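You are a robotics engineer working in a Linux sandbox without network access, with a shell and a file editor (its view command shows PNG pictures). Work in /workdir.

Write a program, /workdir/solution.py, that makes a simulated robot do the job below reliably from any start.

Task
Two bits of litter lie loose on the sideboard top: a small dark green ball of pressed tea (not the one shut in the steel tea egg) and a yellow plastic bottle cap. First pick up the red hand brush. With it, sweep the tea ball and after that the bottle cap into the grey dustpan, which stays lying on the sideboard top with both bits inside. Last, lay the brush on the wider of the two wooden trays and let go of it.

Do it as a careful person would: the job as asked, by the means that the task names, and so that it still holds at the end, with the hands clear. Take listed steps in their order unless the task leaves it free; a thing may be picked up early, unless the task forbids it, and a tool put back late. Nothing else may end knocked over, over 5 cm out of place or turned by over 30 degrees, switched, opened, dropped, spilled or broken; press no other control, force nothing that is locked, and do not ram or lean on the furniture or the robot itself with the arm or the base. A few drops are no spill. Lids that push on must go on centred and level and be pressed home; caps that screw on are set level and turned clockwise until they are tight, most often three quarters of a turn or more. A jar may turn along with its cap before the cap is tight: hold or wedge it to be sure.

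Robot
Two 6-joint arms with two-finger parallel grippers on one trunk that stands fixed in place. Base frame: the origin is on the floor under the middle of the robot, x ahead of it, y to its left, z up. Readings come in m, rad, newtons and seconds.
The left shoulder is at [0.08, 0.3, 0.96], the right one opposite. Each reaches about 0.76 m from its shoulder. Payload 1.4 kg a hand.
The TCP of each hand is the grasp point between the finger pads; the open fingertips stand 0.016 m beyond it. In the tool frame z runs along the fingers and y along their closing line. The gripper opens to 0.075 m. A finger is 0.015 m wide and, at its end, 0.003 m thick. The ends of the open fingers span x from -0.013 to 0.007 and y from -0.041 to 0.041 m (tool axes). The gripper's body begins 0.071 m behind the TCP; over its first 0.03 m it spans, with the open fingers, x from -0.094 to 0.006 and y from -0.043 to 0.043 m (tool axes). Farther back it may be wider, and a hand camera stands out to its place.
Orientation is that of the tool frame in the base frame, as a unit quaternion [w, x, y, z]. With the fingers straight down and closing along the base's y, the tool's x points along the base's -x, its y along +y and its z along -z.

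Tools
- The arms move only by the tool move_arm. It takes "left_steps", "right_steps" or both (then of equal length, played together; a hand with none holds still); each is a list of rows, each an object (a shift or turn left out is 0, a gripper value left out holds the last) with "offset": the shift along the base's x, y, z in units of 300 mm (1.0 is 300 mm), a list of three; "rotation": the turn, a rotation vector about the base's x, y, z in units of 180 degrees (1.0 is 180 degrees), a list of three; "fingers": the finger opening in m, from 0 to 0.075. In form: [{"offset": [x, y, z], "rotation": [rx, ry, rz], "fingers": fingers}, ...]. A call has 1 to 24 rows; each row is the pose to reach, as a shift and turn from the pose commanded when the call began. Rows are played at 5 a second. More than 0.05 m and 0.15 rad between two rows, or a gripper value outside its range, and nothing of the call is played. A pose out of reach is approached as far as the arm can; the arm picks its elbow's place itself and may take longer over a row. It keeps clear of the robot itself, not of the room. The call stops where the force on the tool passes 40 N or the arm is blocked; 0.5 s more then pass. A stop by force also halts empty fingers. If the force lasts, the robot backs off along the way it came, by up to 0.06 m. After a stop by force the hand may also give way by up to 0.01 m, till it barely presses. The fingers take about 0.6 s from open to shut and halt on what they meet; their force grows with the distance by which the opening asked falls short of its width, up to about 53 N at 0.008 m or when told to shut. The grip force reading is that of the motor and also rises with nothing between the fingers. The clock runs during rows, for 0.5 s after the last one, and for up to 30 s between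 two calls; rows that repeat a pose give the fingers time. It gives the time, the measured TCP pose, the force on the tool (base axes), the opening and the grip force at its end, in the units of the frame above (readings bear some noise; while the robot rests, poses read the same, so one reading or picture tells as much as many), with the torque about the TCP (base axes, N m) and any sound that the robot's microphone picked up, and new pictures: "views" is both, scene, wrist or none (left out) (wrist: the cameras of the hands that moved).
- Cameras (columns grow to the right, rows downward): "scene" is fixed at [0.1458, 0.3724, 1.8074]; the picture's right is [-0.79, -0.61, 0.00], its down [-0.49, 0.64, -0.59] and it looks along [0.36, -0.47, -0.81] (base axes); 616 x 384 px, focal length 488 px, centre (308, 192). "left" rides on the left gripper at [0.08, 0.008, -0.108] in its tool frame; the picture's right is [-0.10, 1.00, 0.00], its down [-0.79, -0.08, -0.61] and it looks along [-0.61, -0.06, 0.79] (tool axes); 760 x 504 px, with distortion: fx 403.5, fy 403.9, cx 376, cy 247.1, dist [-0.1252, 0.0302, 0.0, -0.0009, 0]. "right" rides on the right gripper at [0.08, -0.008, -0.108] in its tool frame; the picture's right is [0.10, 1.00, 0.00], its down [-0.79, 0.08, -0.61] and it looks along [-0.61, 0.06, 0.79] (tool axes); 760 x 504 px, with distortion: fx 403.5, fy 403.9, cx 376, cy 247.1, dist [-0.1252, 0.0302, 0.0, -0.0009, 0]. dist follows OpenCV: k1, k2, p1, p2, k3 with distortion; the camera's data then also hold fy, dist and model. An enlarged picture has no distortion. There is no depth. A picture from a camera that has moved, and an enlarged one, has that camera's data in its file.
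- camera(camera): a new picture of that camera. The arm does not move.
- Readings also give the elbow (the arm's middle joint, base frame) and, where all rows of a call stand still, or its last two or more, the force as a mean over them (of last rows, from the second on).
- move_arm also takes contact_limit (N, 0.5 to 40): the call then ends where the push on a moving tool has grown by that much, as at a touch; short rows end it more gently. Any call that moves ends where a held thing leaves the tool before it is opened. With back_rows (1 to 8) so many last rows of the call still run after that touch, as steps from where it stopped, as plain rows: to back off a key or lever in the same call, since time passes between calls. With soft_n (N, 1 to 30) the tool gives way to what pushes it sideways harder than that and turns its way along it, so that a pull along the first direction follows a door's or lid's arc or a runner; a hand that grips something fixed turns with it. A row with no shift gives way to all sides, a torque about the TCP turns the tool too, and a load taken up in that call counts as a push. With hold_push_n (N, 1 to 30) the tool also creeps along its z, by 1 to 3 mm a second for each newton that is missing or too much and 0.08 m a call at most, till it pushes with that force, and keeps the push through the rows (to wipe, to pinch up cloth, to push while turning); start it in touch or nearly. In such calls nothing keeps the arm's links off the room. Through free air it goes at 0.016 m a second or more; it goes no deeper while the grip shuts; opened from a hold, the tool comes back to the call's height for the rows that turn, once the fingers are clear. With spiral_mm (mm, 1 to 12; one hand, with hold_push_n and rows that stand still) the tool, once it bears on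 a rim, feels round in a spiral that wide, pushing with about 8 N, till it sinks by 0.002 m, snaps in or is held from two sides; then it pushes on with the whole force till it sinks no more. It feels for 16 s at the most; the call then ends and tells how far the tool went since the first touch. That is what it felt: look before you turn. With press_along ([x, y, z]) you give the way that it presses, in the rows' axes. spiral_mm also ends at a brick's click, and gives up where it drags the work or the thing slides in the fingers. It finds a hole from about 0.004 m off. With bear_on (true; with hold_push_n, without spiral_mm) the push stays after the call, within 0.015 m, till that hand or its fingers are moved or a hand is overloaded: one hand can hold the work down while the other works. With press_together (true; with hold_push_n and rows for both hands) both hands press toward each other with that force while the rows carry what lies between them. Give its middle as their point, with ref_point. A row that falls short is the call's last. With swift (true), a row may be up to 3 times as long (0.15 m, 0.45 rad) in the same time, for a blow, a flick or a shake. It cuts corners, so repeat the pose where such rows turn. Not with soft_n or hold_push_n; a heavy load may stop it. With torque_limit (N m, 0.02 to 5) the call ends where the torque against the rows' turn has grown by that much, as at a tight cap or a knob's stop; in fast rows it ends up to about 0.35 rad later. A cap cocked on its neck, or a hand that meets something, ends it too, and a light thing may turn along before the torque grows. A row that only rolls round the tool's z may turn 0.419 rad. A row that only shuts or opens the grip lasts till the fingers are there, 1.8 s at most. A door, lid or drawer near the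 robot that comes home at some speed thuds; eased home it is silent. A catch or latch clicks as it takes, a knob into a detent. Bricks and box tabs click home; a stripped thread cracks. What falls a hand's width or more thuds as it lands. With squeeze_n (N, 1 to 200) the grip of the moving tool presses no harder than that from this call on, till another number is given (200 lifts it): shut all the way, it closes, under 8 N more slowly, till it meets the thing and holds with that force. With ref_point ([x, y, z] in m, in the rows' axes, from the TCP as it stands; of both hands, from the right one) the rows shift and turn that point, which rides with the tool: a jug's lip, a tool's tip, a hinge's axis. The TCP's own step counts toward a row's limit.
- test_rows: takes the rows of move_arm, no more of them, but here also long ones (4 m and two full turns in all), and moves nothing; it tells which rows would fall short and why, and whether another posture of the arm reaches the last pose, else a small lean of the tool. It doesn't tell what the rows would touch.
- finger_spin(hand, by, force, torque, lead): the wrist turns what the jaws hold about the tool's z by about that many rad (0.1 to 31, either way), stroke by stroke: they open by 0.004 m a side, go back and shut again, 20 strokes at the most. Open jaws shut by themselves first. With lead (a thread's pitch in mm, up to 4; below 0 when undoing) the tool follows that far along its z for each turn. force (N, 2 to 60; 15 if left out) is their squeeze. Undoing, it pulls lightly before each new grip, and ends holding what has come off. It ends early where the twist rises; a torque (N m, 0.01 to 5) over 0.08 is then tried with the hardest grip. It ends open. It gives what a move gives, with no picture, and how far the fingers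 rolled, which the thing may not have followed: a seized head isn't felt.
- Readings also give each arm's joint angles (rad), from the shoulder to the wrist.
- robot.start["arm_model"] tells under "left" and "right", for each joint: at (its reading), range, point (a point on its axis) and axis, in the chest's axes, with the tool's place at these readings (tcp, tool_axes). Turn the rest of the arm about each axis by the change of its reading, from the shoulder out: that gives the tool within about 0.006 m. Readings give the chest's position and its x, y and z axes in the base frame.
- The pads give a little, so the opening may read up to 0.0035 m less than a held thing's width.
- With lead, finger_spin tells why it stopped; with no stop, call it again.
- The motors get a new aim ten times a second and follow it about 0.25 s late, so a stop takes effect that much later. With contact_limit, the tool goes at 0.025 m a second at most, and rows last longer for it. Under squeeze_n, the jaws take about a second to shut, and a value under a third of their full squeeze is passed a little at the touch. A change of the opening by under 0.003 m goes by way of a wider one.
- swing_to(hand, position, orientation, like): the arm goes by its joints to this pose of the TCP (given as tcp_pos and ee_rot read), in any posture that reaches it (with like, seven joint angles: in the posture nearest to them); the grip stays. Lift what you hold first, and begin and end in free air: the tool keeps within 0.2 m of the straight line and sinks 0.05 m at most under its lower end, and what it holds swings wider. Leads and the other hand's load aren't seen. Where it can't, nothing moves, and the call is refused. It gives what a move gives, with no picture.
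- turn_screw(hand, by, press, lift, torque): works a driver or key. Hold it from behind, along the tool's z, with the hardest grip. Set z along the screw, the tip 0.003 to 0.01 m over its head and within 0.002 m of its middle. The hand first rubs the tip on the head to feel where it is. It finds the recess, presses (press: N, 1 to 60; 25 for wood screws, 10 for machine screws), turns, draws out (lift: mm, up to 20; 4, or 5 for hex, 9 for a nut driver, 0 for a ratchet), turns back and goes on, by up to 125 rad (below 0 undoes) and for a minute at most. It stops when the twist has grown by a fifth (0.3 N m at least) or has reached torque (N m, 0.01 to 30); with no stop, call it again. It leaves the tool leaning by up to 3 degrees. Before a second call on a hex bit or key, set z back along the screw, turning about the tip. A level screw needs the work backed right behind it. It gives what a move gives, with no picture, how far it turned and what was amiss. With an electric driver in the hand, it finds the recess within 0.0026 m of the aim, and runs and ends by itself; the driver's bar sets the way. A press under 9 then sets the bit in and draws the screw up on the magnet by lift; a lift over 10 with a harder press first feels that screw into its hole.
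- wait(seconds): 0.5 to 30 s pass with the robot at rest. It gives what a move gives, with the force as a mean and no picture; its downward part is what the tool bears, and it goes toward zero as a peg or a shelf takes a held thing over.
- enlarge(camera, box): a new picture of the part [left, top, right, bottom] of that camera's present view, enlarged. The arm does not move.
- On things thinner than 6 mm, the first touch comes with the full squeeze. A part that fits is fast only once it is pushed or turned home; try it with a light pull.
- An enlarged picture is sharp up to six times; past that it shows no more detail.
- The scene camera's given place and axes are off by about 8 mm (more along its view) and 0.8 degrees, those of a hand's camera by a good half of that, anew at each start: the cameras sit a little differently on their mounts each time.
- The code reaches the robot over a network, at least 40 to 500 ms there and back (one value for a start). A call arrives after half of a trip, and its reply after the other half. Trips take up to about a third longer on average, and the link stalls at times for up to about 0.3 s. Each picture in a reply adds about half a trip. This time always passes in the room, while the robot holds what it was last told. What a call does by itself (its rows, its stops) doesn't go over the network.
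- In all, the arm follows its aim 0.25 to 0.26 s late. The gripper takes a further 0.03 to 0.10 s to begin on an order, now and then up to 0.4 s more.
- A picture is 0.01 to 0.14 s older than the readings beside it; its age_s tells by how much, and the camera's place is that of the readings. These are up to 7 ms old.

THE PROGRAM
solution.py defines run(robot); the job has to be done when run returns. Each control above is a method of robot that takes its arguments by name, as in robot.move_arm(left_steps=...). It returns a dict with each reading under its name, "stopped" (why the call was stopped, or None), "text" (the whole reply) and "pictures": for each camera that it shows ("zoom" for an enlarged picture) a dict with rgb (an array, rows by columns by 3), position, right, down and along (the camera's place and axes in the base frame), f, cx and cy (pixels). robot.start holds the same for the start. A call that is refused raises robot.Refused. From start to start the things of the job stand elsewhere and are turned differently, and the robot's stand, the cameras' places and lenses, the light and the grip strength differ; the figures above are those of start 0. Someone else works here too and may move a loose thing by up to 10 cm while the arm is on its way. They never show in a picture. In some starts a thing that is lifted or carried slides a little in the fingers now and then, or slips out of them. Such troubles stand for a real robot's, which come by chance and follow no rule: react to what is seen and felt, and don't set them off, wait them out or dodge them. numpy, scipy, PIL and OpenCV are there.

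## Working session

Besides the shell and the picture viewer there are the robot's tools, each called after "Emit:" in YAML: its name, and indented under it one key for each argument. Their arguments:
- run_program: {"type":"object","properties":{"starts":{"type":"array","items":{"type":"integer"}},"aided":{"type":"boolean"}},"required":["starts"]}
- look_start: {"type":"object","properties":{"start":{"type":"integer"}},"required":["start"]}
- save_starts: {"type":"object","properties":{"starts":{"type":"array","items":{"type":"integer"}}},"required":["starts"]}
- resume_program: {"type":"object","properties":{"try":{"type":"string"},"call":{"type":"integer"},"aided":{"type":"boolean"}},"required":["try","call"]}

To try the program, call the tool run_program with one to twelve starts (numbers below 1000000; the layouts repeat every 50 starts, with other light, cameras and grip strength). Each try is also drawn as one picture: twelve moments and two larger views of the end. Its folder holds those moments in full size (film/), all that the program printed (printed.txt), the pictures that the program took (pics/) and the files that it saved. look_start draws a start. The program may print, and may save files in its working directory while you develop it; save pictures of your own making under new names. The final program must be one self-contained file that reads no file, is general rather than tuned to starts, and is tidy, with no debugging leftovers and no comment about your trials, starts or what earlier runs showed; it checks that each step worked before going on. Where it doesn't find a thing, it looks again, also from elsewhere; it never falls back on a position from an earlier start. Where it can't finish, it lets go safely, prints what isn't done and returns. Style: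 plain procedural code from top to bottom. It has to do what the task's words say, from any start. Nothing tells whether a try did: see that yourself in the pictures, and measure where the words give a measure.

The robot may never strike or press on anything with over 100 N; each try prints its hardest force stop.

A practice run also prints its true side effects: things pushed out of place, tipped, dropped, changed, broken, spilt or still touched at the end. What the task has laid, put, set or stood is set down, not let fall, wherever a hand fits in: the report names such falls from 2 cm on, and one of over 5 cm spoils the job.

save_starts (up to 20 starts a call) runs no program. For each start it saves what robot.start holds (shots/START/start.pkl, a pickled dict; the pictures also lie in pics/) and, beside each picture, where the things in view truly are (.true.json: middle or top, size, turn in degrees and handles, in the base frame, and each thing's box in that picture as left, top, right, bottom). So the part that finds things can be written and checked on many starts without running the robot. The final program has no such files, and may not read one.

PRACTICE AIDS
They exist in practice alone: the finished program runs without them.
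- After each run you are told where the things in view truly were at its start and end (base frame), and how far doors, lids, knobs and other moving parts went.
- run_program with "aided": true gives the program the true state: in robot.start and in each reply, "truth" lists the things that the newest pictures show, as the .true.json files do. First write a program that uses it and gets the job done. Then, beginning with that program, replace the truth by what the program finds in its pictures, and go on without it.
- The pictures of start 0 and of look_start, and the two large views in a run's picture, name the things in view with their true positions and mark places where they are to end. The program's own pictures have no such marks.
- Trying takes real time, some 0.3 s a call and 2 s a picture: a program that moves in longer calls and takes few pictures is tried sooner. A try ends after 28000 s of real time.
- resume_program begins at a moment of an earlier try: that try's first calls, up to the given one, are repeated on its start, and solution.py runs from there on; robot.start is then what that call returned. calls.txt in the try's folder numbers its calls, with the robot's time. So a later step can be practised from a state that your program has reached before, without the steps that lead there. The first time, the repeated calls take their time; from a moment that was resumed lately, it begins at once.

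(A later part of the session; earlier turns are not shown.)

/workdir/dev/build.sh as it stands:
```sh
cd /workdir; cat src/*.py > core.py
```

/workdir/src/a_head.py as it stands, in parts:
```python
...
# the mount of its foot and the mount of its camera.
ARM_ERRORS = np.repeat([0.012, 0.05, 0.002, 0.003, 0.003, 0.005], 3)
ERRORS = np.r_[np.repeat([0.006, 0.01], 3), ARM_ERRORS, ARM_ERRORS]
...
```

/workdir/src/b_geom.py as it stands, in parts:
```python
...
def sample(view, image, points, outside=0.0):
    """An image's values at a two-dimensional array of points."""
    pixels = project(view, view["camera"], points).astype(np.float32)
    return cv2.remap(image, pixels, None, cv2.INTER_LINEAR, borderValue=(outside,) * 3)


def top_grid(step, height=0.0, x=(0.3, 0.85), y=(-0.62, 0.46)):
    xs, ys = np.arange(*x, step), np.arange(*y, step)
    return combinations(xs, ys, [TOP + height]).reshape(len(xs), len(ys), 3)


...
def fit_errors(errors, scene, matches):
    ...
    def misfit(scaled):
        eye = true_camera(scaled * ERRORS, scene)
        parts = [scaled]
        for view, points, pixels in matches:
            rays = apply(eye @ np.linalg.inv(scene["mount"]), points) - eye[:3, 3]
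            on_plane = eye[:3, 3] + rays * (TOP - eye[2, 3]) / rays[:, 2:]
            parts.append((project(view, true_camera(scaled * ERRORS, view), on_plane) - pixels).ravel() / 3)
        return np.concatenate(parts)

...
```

View /workdir/dev/a.png

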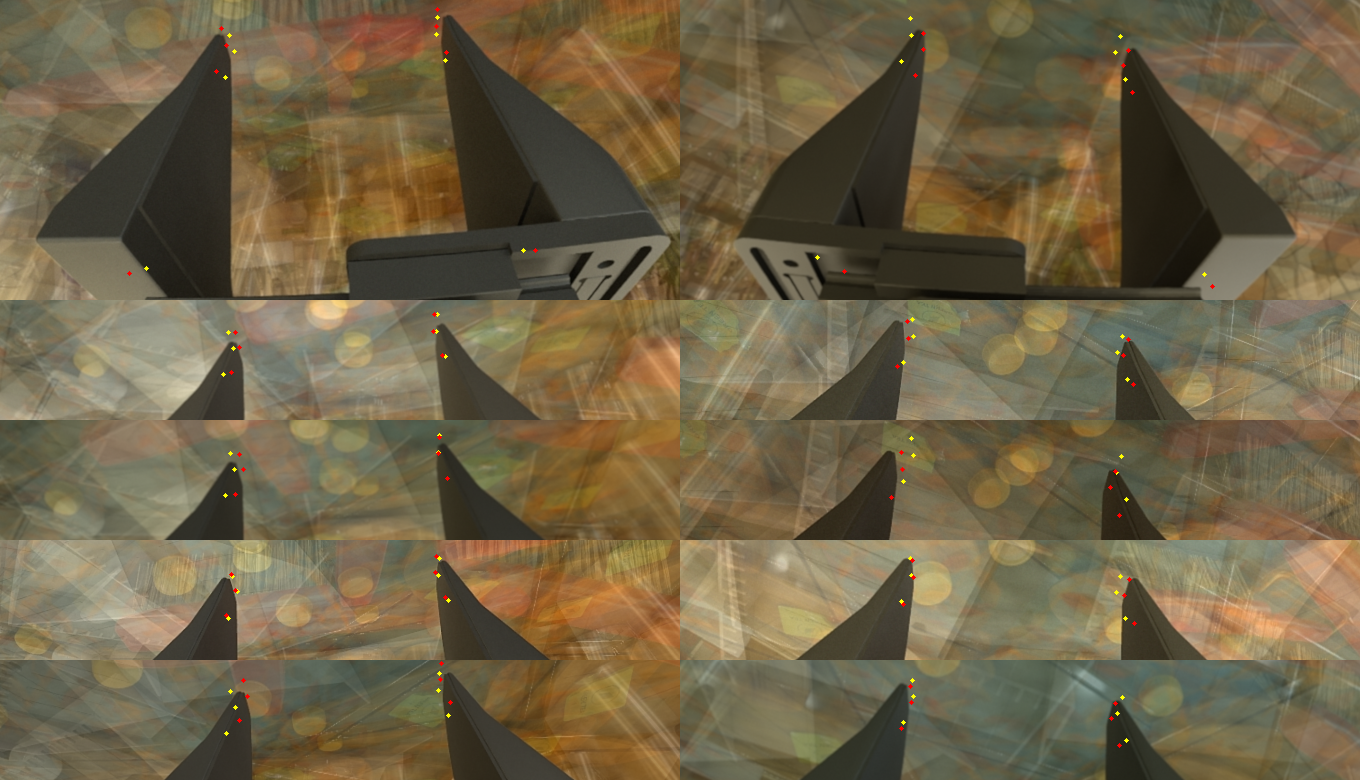

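```bash
cd /workdir; sed -i 's/\[0.012, 0.05, 0.002, 0.003, 0.003, 0.005\]/[0.012, 0.05, 0.003, 0.003, 0.002, 0.005]/' src/a_head.py; sed -i 's|- pixels).ravel() / 3)|- pixels).ravel() / 5)|' src/b_geom.py; sh dev/build.sh; python3 dev/cal.py | cut -c1-60; cat > dev/col.py <<'E'
import sys; sys.path.insert(0,'/workdir')
from core import *
import pickle
np.set_printoptions(suppress=True,precision=2,linewidth=170)
D=pickle.load(open('dev/cal.pkl','rb'))
def cloth(v):
    c=sample(v,v['rgb'],top_grid(0.01,0,(0.4,0.72),(-0.5,0.35))).reshape(-1,3).astype(float)
    c=c[(c[:,1]>1.05*c[:,0])&(c[:,2]>0.7*c[:,1])&(c[:,1]>20)]
    return np.median(c,0),len(c)
H=np.zeros((2,500,500),np.float32)
for d,(sv,hv,e,T) in D.items():
    print(d,[tuple(cloth(v)[0].astype(int).tolist()) for v in sv[:3]+hv[1:3]+hv[9:11]])
    for v in sv[1:]+hv:
        n=cv2.GaussianBlur(v['rgb'].astype(np.float32),(0,0),1.2)/cloth(v)[0].astype(np.float32)
        c=sample(v,n,top_grid(0.001,0,(0.38,0.72),(-0.3,0.3))).reshape(-1,3); c=c[c[:,1]>0]+0.05
        a=np.log(c[:,0]/c[:,1]); b=np.log(c[:,1]/c[:,2]); l=np.log(c[:,0])
        H[0]+=np.histogram2d(b,a,500,[[-.5,2],[-.5,2]])[0]; k=(b>0.3)|(a>.6); H[1]+=np.histogram2d(l[k],a[k],500,[[-1,1.5],[-.5,2]])[0]
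ims=[]
for h in H:
    im=cv2.applyColorMap(np.clip(np.log1p(h)*35,0,255).astype(np.uint8),cv2.COLORMAP_TURBO); im[::100]=255; im[:,::100]=255; ims.append(im)
cv2.imwrite('dev/a.png',np.hstack(ims))
E
python3 dev/col.py
```

```text
010_start56 [1, 1, 1, 1, 1, 1, 1, 1, 1, 1, 1, 1, 1, 1, 1, 1,
    [(([ 0.6,  1.4, -1.2]), ([-0.1, -0.2, -0.1])), (([5.4, 0
    [(([ 0.9,  1.1, -1.1]), ([ 0. ,  0. , -0.1])), (([ 2.9, 
    [(([ 0.7,  0.2, -0.2]), ([-0. , -0.1, -0. ])), (([ 5.8, 
011_start4 [1, 1, 1, 1, 1, 1, 1, 1, 1, 1, 1, 1, 1, 1, 1, 1, 
    [(([0.8, 0.6, 2.2]), ([-0.1,  0. ,  0.3])), (([-1.8,  9.
    [(([1.7, 0.8, 3.1]), ([-0.3,  0. ,  0.3])), (([6.7, 6.9,
    [(([ 1.5, -1.3, -6.2]), ([-0.3,  0. ,  0.3])), (([10.2, 
011_start18 [1, 1, 1, 1, 1, 1, 0, 1, 1, 1, 1, 1, 1, 1, 1, 1,
    [(([ 1.5, -0.1,  0.8]), ([-0.1,  0.1,  0.2])), (([10.1, 
    [(([ 2.3, -0.1,  0.9]), ([-0.2,  0.1,  0.2])), (([11. , 
    [(([ 0.7, -2. , -4.1]), ([-0.2, -0.1,  0.2])), (([14.6, 
011_start51 [1, 1, 1, 1, 1, 1, 1, 1, 1, 1, 1, 1, 1, 1, 1, 1,
    [(([0.3, 1.6, 0.2]), ([-0.3, -0.2,  0.1])), (([-0.8,  7.
    [(([0.6, 1.4, 0.8]), ([-0.3,  0. , -0. ])), (([4. , 1.5,
    [(([ 1.3, -1.1, -2.5]), ([-0. ,  0. ,  0.1])), (([7.8, 5
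011_start122 [1, 1, 1, 1, 1, 1, 1, 1, 1, 1, 1, 1, 1, 1, 1, 1
    [(([0.5, 0.3, 2.6]), ([-0.3, -0.4, -0. ])), (([5. , 2.2,
    [(([0.3, 0.3, 3.6]), ([-0.4, -0.1, -0.2])), (([ 6.2, -3.
    [(([ 0.3, -1.5, -1.7]), ([ 0.1,  0.1, -0.1])), (([ 8. , 
010_start56 [(49, 57, 46), (50, 59, 49), (46, 54, 42), (45, 52, 42), (42, 49, 40), (41, 47, 38), (41, 48, 39)]
011_start4 [(49, 59, 55), (50, 61, 57), (47, 57, 52), (50, 58, 52), (47, 55, 50), (54, 63, 56), (57, 68, 61)]
011_start18 [(53, 63, 55), (57, 69, 61), (57, 67, 57), (49, 53, 42), (47, 52, 42), (46, 54, 44), (43, 52, 42)]
011_start51 [(54, 61, 52), (59, 67, 58), (53, 61, 50), (71, 80, 70), (63, 72, 63), (55, 63, 55), (59, 69, 61)]
011_start122 [(46, 54, 45), (47, 56, 48), (43, 52, 43), (45, 57, 52), (42, 54, 50), (42, 49, 43), (44, 52, 45)][ WARN:0@128.691] global loadsave.cpp:1063 imwrite_ Unsupported depth image for selected encoder is fallbacked to CV_8U.
```

View /workdir/dev/a.png

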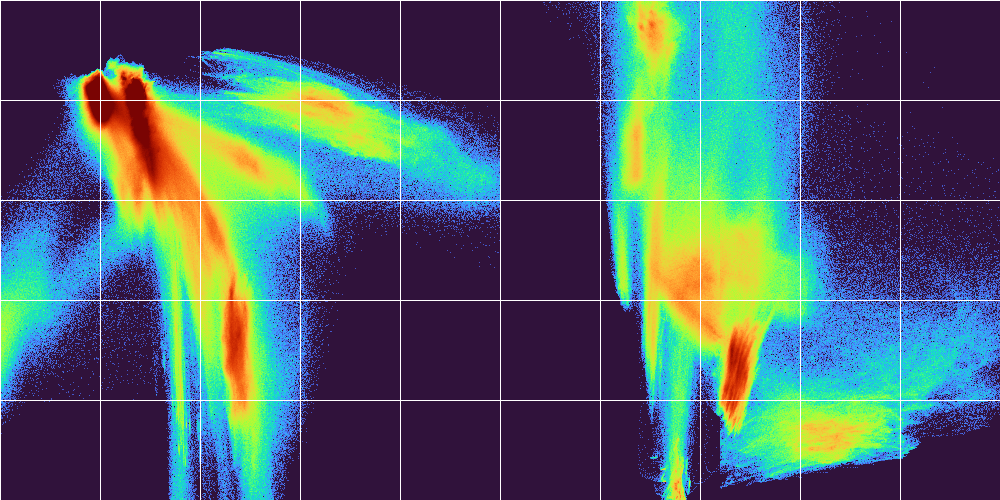

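```bash
cd /workdir; ls; ls src dev runs; cat src/a_head.py src/b_geom.py
```

```text
__pycache__
core.py
dev
kin.py
pics
runs
shots
solution.py
src
start0
vis.py
dev:
a.jpg
a.png
b.jpg
build.sh
cal.pkl
cal.py
cams0.pkl
col.py
fit.py
geom.py
geom2.py
m0.jpg
m1.jpg
m2.jpg
m3.jpg
mont.py
ref010_start56.png
ref011_start122.png
ref011_start18.png
ref011_start4.png
ref011_start51.png
reg1.py
reg2.pkl
reg2.py
stiff.py
summ.py
tips.py

runs:
003_start0
004_start0
005_start0
006_start4
007_start4
008_start4
009_start4
010_start122
010_start18
010_start4
010_start51
010_start56
011_start122
011_start18
011_start4
011_start51

src:
a_head.py
b_geom.py
"""Sweep the tea ball, then the bottle cap, into the dustpan; lay the brush on the wide tray.

The left hand works the brush while the right hand steadies the dustpan by its back wall.
The arms' readings are off, so arms and cameras are first calibrated against each other on
the leaf pattern of the sideboard top. Poses are 4 x 4 matrices in the base frame; a "place"
is (x, y, yaw) on the sideboard top. Lengths are in metres, angles in radians.
"""
import cv2
import numpy as np
from scipy.optimize import least_squares
from scipy.spatial.transform import Rotation

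TOP = 0.85                      # height of the sideboard top

# The arms.
SIDE = {"left": 1, "right": -1}
UPPER_ARM, FOREARM, WRIST, ELBOW_BEND = 0.264, 0.2522, 0.074, 0.2405
WRIST_TO_TCP = np.array([0.044, 0, 0.1665])
JOINT_LOW = np.array([-2.5, -1.5, 0.36, -1.52, -1.52, -2.04])
JOINT_HIGH = np.array([2.5, 2.0, 3.0, 1.52, 1.52, 2.04])
STIFFNESS = np.array([100, 100, 100, 13, 13, 13])               # N m / rad
FRICTION_LAG = np.array([0.004, 0.011, 0.011, 0.018, 0.006, 0.003])
SAG = np.array([0, 0.0006, 0.0003, 0.004, 0.003, 0])            # rad / N m, unseen by the motors
HAND_WEIGHT = 15.0

# Expected size of the errors: the scene camera's mount, then for each arm its joint offsets,
# the mount of its foot and the mount of its camera.
ARM_ERRORS = np.repeat([0.012, 0.05, 0.003, 0.003, 0.002, 0.005], 3)
ERRORS = np.r_[np.repeat([0.006, 0.01], 3), ARM_ERRORS, ARM_ERRORS]
ARM_PART = {"left": slice(6, 24), "right": slice(24, 42)}


class Trouble(Exception):
    """A step cannot be done."""


class Interrupted(Exception):
    """A move was stopped on its way."""


# ---------------------------------------------------------------- poses and arm geometry

def pose(shift=(0, 0, 0), turn=(0, 0, 0)):
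    matrix = np.eye(4)
    matrix[:3, :3] = cv2.Rodrigues(np.array(turn, float))[0]
    matrix[:3, 3] = shift
    return matrix


def turn_of(matrix):
    return Rotation.from_matrix(matrix[:3, :3]).as_rotvec()


def on_top(place, height=0.0):
    """The pose of a place, or the poses of an array of places."""
    x, y, yaw = np.moveaxis(np.asarray(place, float), -1, 0)
    matrix = np.zeros(x.shape + (4, 4)) + np.eye(4)
    matrix[..., 0, 0] = matrix[..., 1, 1] = np.cos(yaw)
    matrix[..., 1, 0], matrix[..., 0, 1] = np.sin(yaw), -np.sin(yaw)
    matrix[..., 0, 3], matrix[..., 1, 3], matrix[..., 2, 3] = x, y, TOP + height
    return matrix


def place_of(matrix):
    return np.array([matrix[0, 3], matrix[1, 3], np.arctan2(matrix[1, 0], matrix[0, 0])])


def apply(matrix, points):
    return np.atleast_2d(points) @ np.swapaxes(matrix[..., :3, :3], -1, -2) + matrix[..., None, :3, 3]


def seen_from(place, points):
    """Points (x, y) of the top in the axes of a place, or of each of an array of places."""
    place = np.asarray(place)[..., None, :]
    dx, dy = np.moveaxis(np.atleast_2d(points)[:, :2] - place[..., :2], -1, 0)
    cos, sin = np.cos(place[..., 2]), np.sin(place[..., 2])
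    return cos * dx + sin * dy, cos * dy - sin * dx


def wrap(angle):
    return (angle + np.pi) % (2 * np.pi) - np.pi


def combinations(*values):
    return np.stack(np.meshgrid(*values, indexing="ij"), -1).reshape(-1, len(values))


def arm_frames(hand, joints):
    """The frames of the six joints and, last, of the TCP."""
    links = [([0.06, 0.3 * SIDE[hand], 0.96], [0, 0, joints[0]]),
             ([0.02, 0, 0], [0, joints[1], 0]),
             ([0, 0, UPPER_ARM], [0, joints[2] - ELBOW_BEND, 0]),
             ([0, 0, FOREARM], [0, joints[3] + ELBOW_BEND, 0]),
             ([0, 0, WRIST], [-joints[4], 0, 0]),
             ([0, 0, 0], [0, 0, joints[5]]),
             (WRIST_TO_TCP, [0, 0, 0])]
    frames = [np.eye(4)]
    for shift, turn in links:
        frames.append(frames[-1] @ pose(shift, turn))
    return np.array(frames[1:])


def arm_joints(hand, tool):
    """The joint angles for a tool pose, or for an array of poses; out of reach the arm is straight."""
    wrist = tool[..., :3, 3] - tool[..., :3, :3] @ WRIST_TO_TCP - [0.06, 0.3 * SIDE[hand], 0.96]
    yaw = np.arctan2(wrist[..., 1], wrist[..., 0])
    cos, sin = np.cos(yaw)[..., None], np.sin(yaw)[..., None]
    outward = cos * tool[..., 0, :3] + sin * tool[..., 1, :3]
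    sideways = cos * tool[..., 1, :3] - sin * tool[..., 0, :3]
    pitch = np.arctan2(outward[..., 2], tool[..., 2, 2]) % (2 * np.pi)
    ahead = np.hypot(wrist[..., 0], wrist[..., 1]) - 0.02 - WRIST * np.sin(pitch)
    above = wrist[..., 2] - WRIST * np.cos(pitch)
    stretch = (ahead ** 2 + above ** 2 - UPPER_ARM ** 2 - FOREARM ** 2) / (2 * UPPER_ARM * FOREARM)
    bend = np.arccos(np.clip(stretch, -1, 1))
    shoulder = np.arctan2(ahead, above) - np.arctan2(FOREARM * np.sin(bend), UPPER_ARM + FOREARM * np.cos(bend))
    elbow = bend + ELBOW_BEND
    return np.stack([yaw, shoulder, elbow, pitch - shoulder - elbow, np.arcsin(np.clip(sideways[..., 2], -1, 1)),
                     np.arctan2(sideways[..., 0], sideways[..., 1])], -1)


def torques(frames, point, force):
    """The joint torques made by a force (base axes) at a point given in the tool frame."""
    axes = np.array([frame[:3, axis] for frame, axis in zip(frames, (2, 1, 1, 1, 0, 2))])
    axes[4] *= -1
    return np.sum(np.cross(apply(frames[-1], point) - frames[:6, :3, 3], force) * axes, 1)


def sag(hand, joints):
    return SAG * torques(arm_frames(hand, joints), [-0.04, 0, -0.115], [0, 0, -HAND_WEIGHT])


def read_pose(reply, hand):
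    turn = Rotation.from_quat(np.roll(reply[hand + "_ee_rot"], -1)).as_rotvec()
    return pose(reply[hand + "_tcp_pos"], turn)


def true_tool(errors, hand, sagged_joints):
    arm = errors[ARM_PART[hand]]
    foot = np.array([0.06, 0.3 * SIDE[hand], 0.9])
    return pose(foot + arm[6:9], arm[9:12]) @ pose(-foot) @ arm_frames(hand, sagged_joints + arm[:6])[-1]


def joints_for(errors, hand, tool):
    """The joint readings at which the tool truly has this pose, sag aside."""
    arm = errors[ARM_PART[hand]]
    foot = np.array([0.06, 0.3 * SIDE[hand], 0.9])
    return arm_joints(hand, pose(foot, -arm[9:12]) @ pose(-foot - arm[6:9]) @ tool) - arm[:6]


def joint_room(errors, hand, tool):
    """How far the joints stay from their ends at a pose; below zero it is out of reach."""
    joints = joints_for(errors, hand, tool)
    return np.minimum(joints - JOINT_LOW, JOINT_HIGH - joints).min(-1)


def hand_pose(point, yaw=0.0, tilt=0.0, lean=0.0):
    """Fingers down at a point, then tilted to point ahead, leant sideways and turned by yaw."""
    return pose(point, [0, 0, yaw]) @ pose(turn=[lean, 0, 0]) @ pose(turn=[0, np.pi - tilt, 0])


# ---------------------------------------------------------------- cameras and calibration

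def make_view(reply, name, picture):
    """A picture with its lens and its camera's pose as read (of a hand camera: in the tool frame)."""
    camera = pose(picture["position"])
    axes = np.column_stack([picture["right"], picture["down"], picture["along"]])
    camera[:3, :3] = Rotation.from_matrix(axes).as_matrix()
    view = {"name": name, "rgb": picture["rgb"], "mount": camera,
            "dist": np.array(picture.get("dist", np.zeros(5)), float),
            "lens": np.array([[picture["f"], 0, picture["cx"] - 0.5],
                              [0, picture.get("fy", picture["f"]), picture["cy"] - 0.5], [0, 0, 1]])}
    if name in SIDE:
        joints = arm_joints(name, read_pose(reply, name))
        view["mount"] = np.linalg.inv(arm_frames(name, joints)[-1]) @ camera
        view["joints"] = joints + sag(name, joints)
    return view


def true_camera(errors, view):
    if view["name"] == "scene":
        return view["mount"] @ pose(errors[:3], errors[3:6])
    arm = errors[ARM_PART[view["name"]]]
    return true_tool(errors, view["name"], view["joints"]) @ view["mount"] @ pose(arm[12:15], arm[15:18])


def project(view, camera, points):
    """The pixels of points; those far outside the field of view get a negative one."""
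    local = (points - camera[:3, 3]) @ camera[:3, :3]
    flat = local[..., :2] / np.maximum(local[..., 2:], 1e-3)
    radius2 = np.sum(flat * flat, -1, keepdims=True)
    k1, k2, p1, p2, k3 = view["dist"]
    skew = np.array([p2, p1])
    flat = flat * (1 + radius2 * (k1 + radius2 * (k2 + radius2 * k3)) + 2 * (flat @ skew)[..., None]) + radius2 * skew
    return np.where(radius2 < 2.5, flat * np.diag(view["lens"])[:2] + view["lens"][:2, 2], -100)


def sample(view, image, points, outside=0.0):
    """An image's values at a two-dimensional array of points."""
    pixels = project(view, view["camera"], points).astype(np.float32)
    return cv2.remap(image, pixels, None, cv2.INTER_LINEAR, borderValue=(outside,) * 3)


def top_grid(step, height=0.0, x=(0.3, 0.85), y=(-0.62, 0.46)):
    xs, ys = np.arange(*x, step), np.arange(*y, step)
    return combinations(xs, ys, [TOP + height]).reshape(len(xs), len(ys), 3)


def leaf_pattern(view, grid):
    """The top seen from above, as red over blue, in which the painted leaves stand out."""
    rgb = cv2.GaussianBlur(sample(view, view["rgb"].astype(np.float32), grid, np.nan), (0, 0), 1.0) + 6
    return np.log(rgb[..., 0] / rgb[..., 2])


def match_leaves(view, grid, mosaic, reach, half):
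    """Points of the scene camera's mosaic and the pixels where a hand's picture shows the same."""
    pattern = leaf_pattern(view, grid)
    step, edge = grid[1, 0, 0] - grid[0, 0, 0], reach + half
    found, expected = [], []
    for i in range(edge, grid.shape[0] - edge, 12):
        for j in range(edge, grid.shape[1] - edge, 12):
            patch = pattern[i - half:i + half + 1, j - half:j + half + 1]
            if not patch.std() > 0.15:
                continue
            fit = cv2.matchTemplate(mosaic[i - edge:i + edge + 1, j - edge:j + edge + 1], patch, cv2.TM_CCOEFF_NORMED)
            _, best, _, (b, a) = cv2.minMaxLoc(fit)
            if best < 0.85 or min(a, b) < 3 or max(a, b) > 2 * reach - 3:
                continue
            around = fit[a - 3:a + 4, b - 3:b + 4]
            if max(around[::6].max(), around[:, ::6].max()) > best - 0.05:
                continue
            before, after = around[[2, 3], [3, 2]], around[[4, 3], [3, 4]]
            peak = np.array([a, b]) - reach + 0.5 * (before - after) / (before + after - 2 * best - 1e-9)
            found.append(grid[i, j] + np.r_[peak * step, 0])
            expected.append(grid[i, j])
    return np.reshape(found, (-1, 3)), project(view, view["camera"], np.reshape(expected, (-1, 3)))


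def register(view, grid, mosaic):
    """The matches between a hand's picture and the mosaic that agree on one camera pose, or None."""
    view = dict(view)
    for reach, half in ((50, 20), (12, 14), (5, 12)):
        points, pixels = match_leaves(view, grid, mosaic, reach, half)
        if len(points) < 8:
            return None

        def misfit(change):
            camera = view["camera"] @ pose(change[:3], change[3:])
            return np.r_[(project(view, camera, points) - pixels).ravel(), change[:3] / 0.02, change[3:] / 0.1]

        fit = least_squares(misfit, np.zeros(6), loss="soft_l1", f_scale=2)
        fit = least_squares(misfit, fit.x, loss="cauchy", f_scale=1.5)
        view["camera"] = view["camera"] @ pose(fit.x[:3], fit.x[3:])
    good = np.flatnonzero(np.linalg.norm(fit.fun[:-6].reshape(-1, 2), axis=1) < 2)
    if len(good) < max(20, 0.7 * len(points)):
        return None
    good = good[np.linspace(0, len(good) - 1, 20).astype(int)]
    return points[good], pixels[good]


def fit_errors(errors, scene, matches):
    """The errors of arms and cameras under which all matched pictures agree on the top."""
    def misfit(scaled):
        eye = true_camera(scaled * ERRORS, scene)
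        parts = [scaled]
        for view, points, pixels in matches:
            rays = apply(eye @ np.linalg.inv(scene["mount"]), points) - eye[:3, 3]
            on_plane = eye[:3, 3] + rays * (TOP - eye[2, 3]) / rays[:, 2:]
            parts.append((project(view, true_camera(scaled * ERRORS, view), on_plane) - pixels).ravel() / 5)
        return np.concatenate(parts)

    return least_squares(misfit, errors / ERRORS, loss="soft_l1", f_scale=3, max_nfev=12).x * ERRORS
```

```bash
cd /workdir; cat dev/cal.py dev/build.sh dev/mont.py; cat vis.py; cat solution.py
```

```text
import sys; sys.path.insert(0,'/workdir')
from core import *
import pickle,time
np.set_printoptions(suppress=True,precision=1,linewidth=170)
out={}
for d in ['010_start56','011_start4','011_start18','011_start51','011_start122']:
    L=pickle.load(open(f'runs/{d}/log.pkl','rb')); t=time.time()
    sv=[make_view(r,'scene',p) for r in L[:5] for p in r['pictures'].values()]
    hv=[make_view(r,h,p) for r in L[5:] for h,p in r['pictures'].items()]
    e=np.zeros(42); grid=top_grid(0.001); mos=np.zeros(grid.shape[:2],np.float32)
    for v in sv+hv: v['camera']=true_camera(e,v)
    for v in sorted(sv,key=lambda v:v['lens'][0,0]):
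        p=leaf_pattern(v,grid); mos=np.where(np.isnan(p),mos,p)
    M=[]
    for v in hv:
        m=register(v,grid,mos); M.append((v,*m) if m else None)
    t1=time.time()
    e=fit_errors(e,sv[0],[m for m in M if m]); t2=time.time()
    e2=fit_errors(np.zeros(42),sv[0],[M[k] for k in (1,2,3,4,8,10,11,12,14) if M[k]])
    print(d,[int(m is not None) for m in M],round(t1-t,1),round(t2-t1,1))
    for h,T in(('left',hand_pose([.45,.2,.915],-1.57,.7)),('left',hand_pose([.45,-.1,.915],-.3,.7)),('right',hand_pose([.53,-.35,.89],0,.4))):
        q=joints_for(e,h,T); print('   ',[( (true_tool(x,h,q)[:3,3]-T[:3,3])*1e3,np.degrees(turn_of(true_tool(x,h,q)@np.linalg.inv(T)))) for x in (e2,e*0)].__repr__().replace('array',''))
    for v in sv+hv: v['camera']=true_camera(e,v)
    T={}
    for r in L: T.update({t['name']:t for t in r.get('truth',[])})
    out[d]=(sv,hv,e,T)
pickle.dump(out,open('dev/cal.pkl','wb'))
rows=[]
for d,(sv,hv,e,T) in out.items():
    c=T['pressed tea nugget']['centre']; g=top_grid(0.0005,0.009,(c[0]-.03,c[0]+.0299),(c[1]-.03,c[1]+.0299))
    r=[sample(v,v['rgb'],g) for v in sv[:2]+hv[1:5]+hv[8:14]]
    for x in r: x[60,60]=255
    rows.append(np.hstack(r))
cv2.imwrite('dev/a.png',np.clip(np.vstack(rows)[...,::-1]*1.8,0,255))
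cd /workdir; cat src/*.py > core.py
import sys,cv2,numpy as np
out,cols,w=sys.argv[1],int(sys.argv[2]),int(sys.argv[3])
ims=[]
for f in sys.argv[4:]:
    im=cv2.imread(f); im=cv2.resize(im,(w,int(w*0.64)),interpolation=cv2.INTER_AREA if im.shape[1]>w else cv2.INTER_CUBIC); cv2.putText(im,f.split('/')[-1][:-4],(3,16),0,0.55,(0,255,255),1); ims.append(im)
while len(ims)%cols: ims.append(ims[0]*0)
cv2.imwrite(out,np.vstack([np.hstack(ims[i:i+cols]) for i in range(0,len(ims),cols)]),[1,92])
import numpy as np, cv2
from scipy.optimize import least_squares
from kin import *
def grid(x0,x1,y0,y1,z,res=0.001):
    X,Y=np.meshgrid(np.arange(x1,x0,-res),np.arange(y1,y0,-res),indexing='ij')
    return np.stack([X,Y,np.full_like(X,z)],-1)
def warp(c,G,img=None):
    uv=proj(c,G).astype(np.float32)-0.5
    d=G-c['position']; bad=(d@c['along'])<0.55*np.linalg.norm(d,axis=-1); uv[bad]=-10
    return cv2.remap(c['rgb'] if img is None else img,uv[...,0],uv[...,1],cv2.INTER_LINEAR)
def ray(c,uv):
    uv=np.asarray(uv,float); K=np.array([[c['f'],0,c['cx']],[0,c.get('fy',c['f']),c['cy']],[0,0,1]])
    n=cv2.undistortPoints(uv.reshape(-1,1,2),K,np.array(c.get('dist',np.zeros(5)),float)).reshape(uv.shape)
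    return n[...,:1]*c['right']+n[...,1:]*c['down']+c['along']
def back(c,uv,z):
    d=ray(c,uv); return c['position']+d*((z-c['position'][2])/d[...,2:])
def moved(c,x,pivot):
    R=rv(x[3:]); d=dict(c)
    d['position']=pivot+R@(c['position']-pivot)+x[:3]
    for k in('right','down','along'): d[k]=R@c[k]
    return d
def warm(im):
    f=cv2.GaussianBlur(im.astype(np.float32),(0,0),1.0)+6
    return np.log(f[...,0]/f[...,2])
def register(c,pivot,ref,G,x=None,verbose=False):
    x=np.zeros(6) if x is None else x
    A=warm(ref)
    for S,h in((45,20),(12,14),(5,12)):
        cc=moved(c,x,pivot); o=warp(cc,G); B=warm(o); valid=o.sum(-1)>0
        P=[];U=[]
        for i in range(h+S,A.shape[0]-h-S,10):
            for j in range(h+S,A.shape[1]-h-S,10):
                if not valid[i-h:i+h+1,j-h:j+h+1].all(): continue
                t=B[i-h:i+h+1,j-h:j+h+1]
                if t.std()<0.15: continue
                m=cv2.matchTemplate(A[i-h-S:i+h+S+1,j-h-S:j+h+S+1],t,cv2.TM_CCOEFF_NORMED)
                _,v,_,(b,a)=cv2.minMaxLoc(m)
                if v<0.85 or min(a,b)<3 or max(a,b)>2*S-3: continue
                ring=m[a-3:a+4,b-3:b+4].copy(); ring[1:-1,1:-1]=-1
                if ring.max()>v-0.05: continue
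                da=0.5*(m[a-1,b]-m[a+1,b])/(m[a-1,b]-2*v+m[a+1,b]); db=0.5*(m[a,b-1]-m[a,b+1])/(m[a,b-1]-2*v+m[a,b+1])
                P.append(G[i,j]-0.001*np.array([a+da-S,b+db-S,0])); U.append(proj(cc,G[i,j]))
        if len(P)<6: return None
        P=np.array(P);U=np.array(U)
        f=lambda x:np.r_[(proj(moved(c,x,pivot),P)-U).ravel(),x[:3]/0.02,x[3:]/0.1]
        x=least_squares(f,x,loss='soft_l1',f_scale=2).x
        x=least_squares(f,x,loss='cauchy',f_scale=1.5).x
        e=np.linalg.norm(proj(moved(c,x,pivot),P)-U,axis=1)
    return x,len(P),(e<2).sum(),np.median(e),P[e<2],U[e<2]
import sys; sys.path.insert(0,'/workdir')
import numpy as np, pickle, os
from kin import *
def feas(h,p,yaw,tilt,side=0):
    for t in np.arange(tilt,1.2,0.05):
        w=np.arctan2(p[1]-(0.3 if h=='left' else -0.3),p[0]-0.06)
        R=rz(w)@ry(tilt-t)@rz(-w)@toolR(yaw,tilt,side)
        if ok(h,np.array(p),R) and ik(h,np.array(p),R)[0][3]<1.42: return p,R
def run(robot):
    b=Bot(robot); log=[]
    for h,s in(('left',1),('right',-1)):
        p,R=b.cmd[h]; b.go(h,*feas(h,p+[0,0,0.11],0,0)); b.go(h,*feas(h,[0.2,0.53*s,1.0],0.95*s,0))
    log.append(robot.camera(camera='scene'))
    for P,rad in (([0.55,0.0,0.85],.2),([0.55,-0.3,0.85],.33),([0.5,0.2,0.85],.3),([0.7,0.22,0.85],.33)):
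        log.append(zoom(robot,P,rad))
    for h,p,yaw,tilt,side in [('right',[0.42,-0.42,1.0],0,0,0),('right',[0.42,-0.2,1.0],0.3,0,0),('right',[0.48,-0.1,1.0],1.3,0,0),('right',[0.45,-0.05,1.0],-0.6,0,0),('right',[0.42,-0.08,0.98],0.5,0.5,0),('right',[0.42,-0.08,1.0],0.2,0.1,0.4),('right',[0.5,-0.05,1.03],0.5,0.3,-0.3),('right',[0.35,-0.2,1.0],0.3,0,0),('right',[0.2,-0.53,1.0],-0.95,0,0),
        ('left',[0.4,0.25,1.0],0,0,0),('left',[0.4,0.05,1.0],-0.4,0,0),('left',[0.5,0.12,1.0],-1.57,0.3,0),('left',[0.42,0.0,1.0],0.3,0.1,0),('left',[0.38,0.02,0.99],-0.1,0.55,0),('left',[0.5,0.0,1.0],-0.7,0.5,0),('left',[0.45,0.28,1.0],-1.4,0.5,0),('left',[0.45,0.05,1.0],-0.4,0.2,0.35),('left',[0.42,-0.08,1.0],-0.3,0.4,-0.3)]:
        r=b.go(h,*feas(h,p,yaw,tilt,side),views='wrist' if p[0]>0.3 else 'none',hold=2); log.append(r)
    pickle.dump(log,open('log.pkl','wb'))
```

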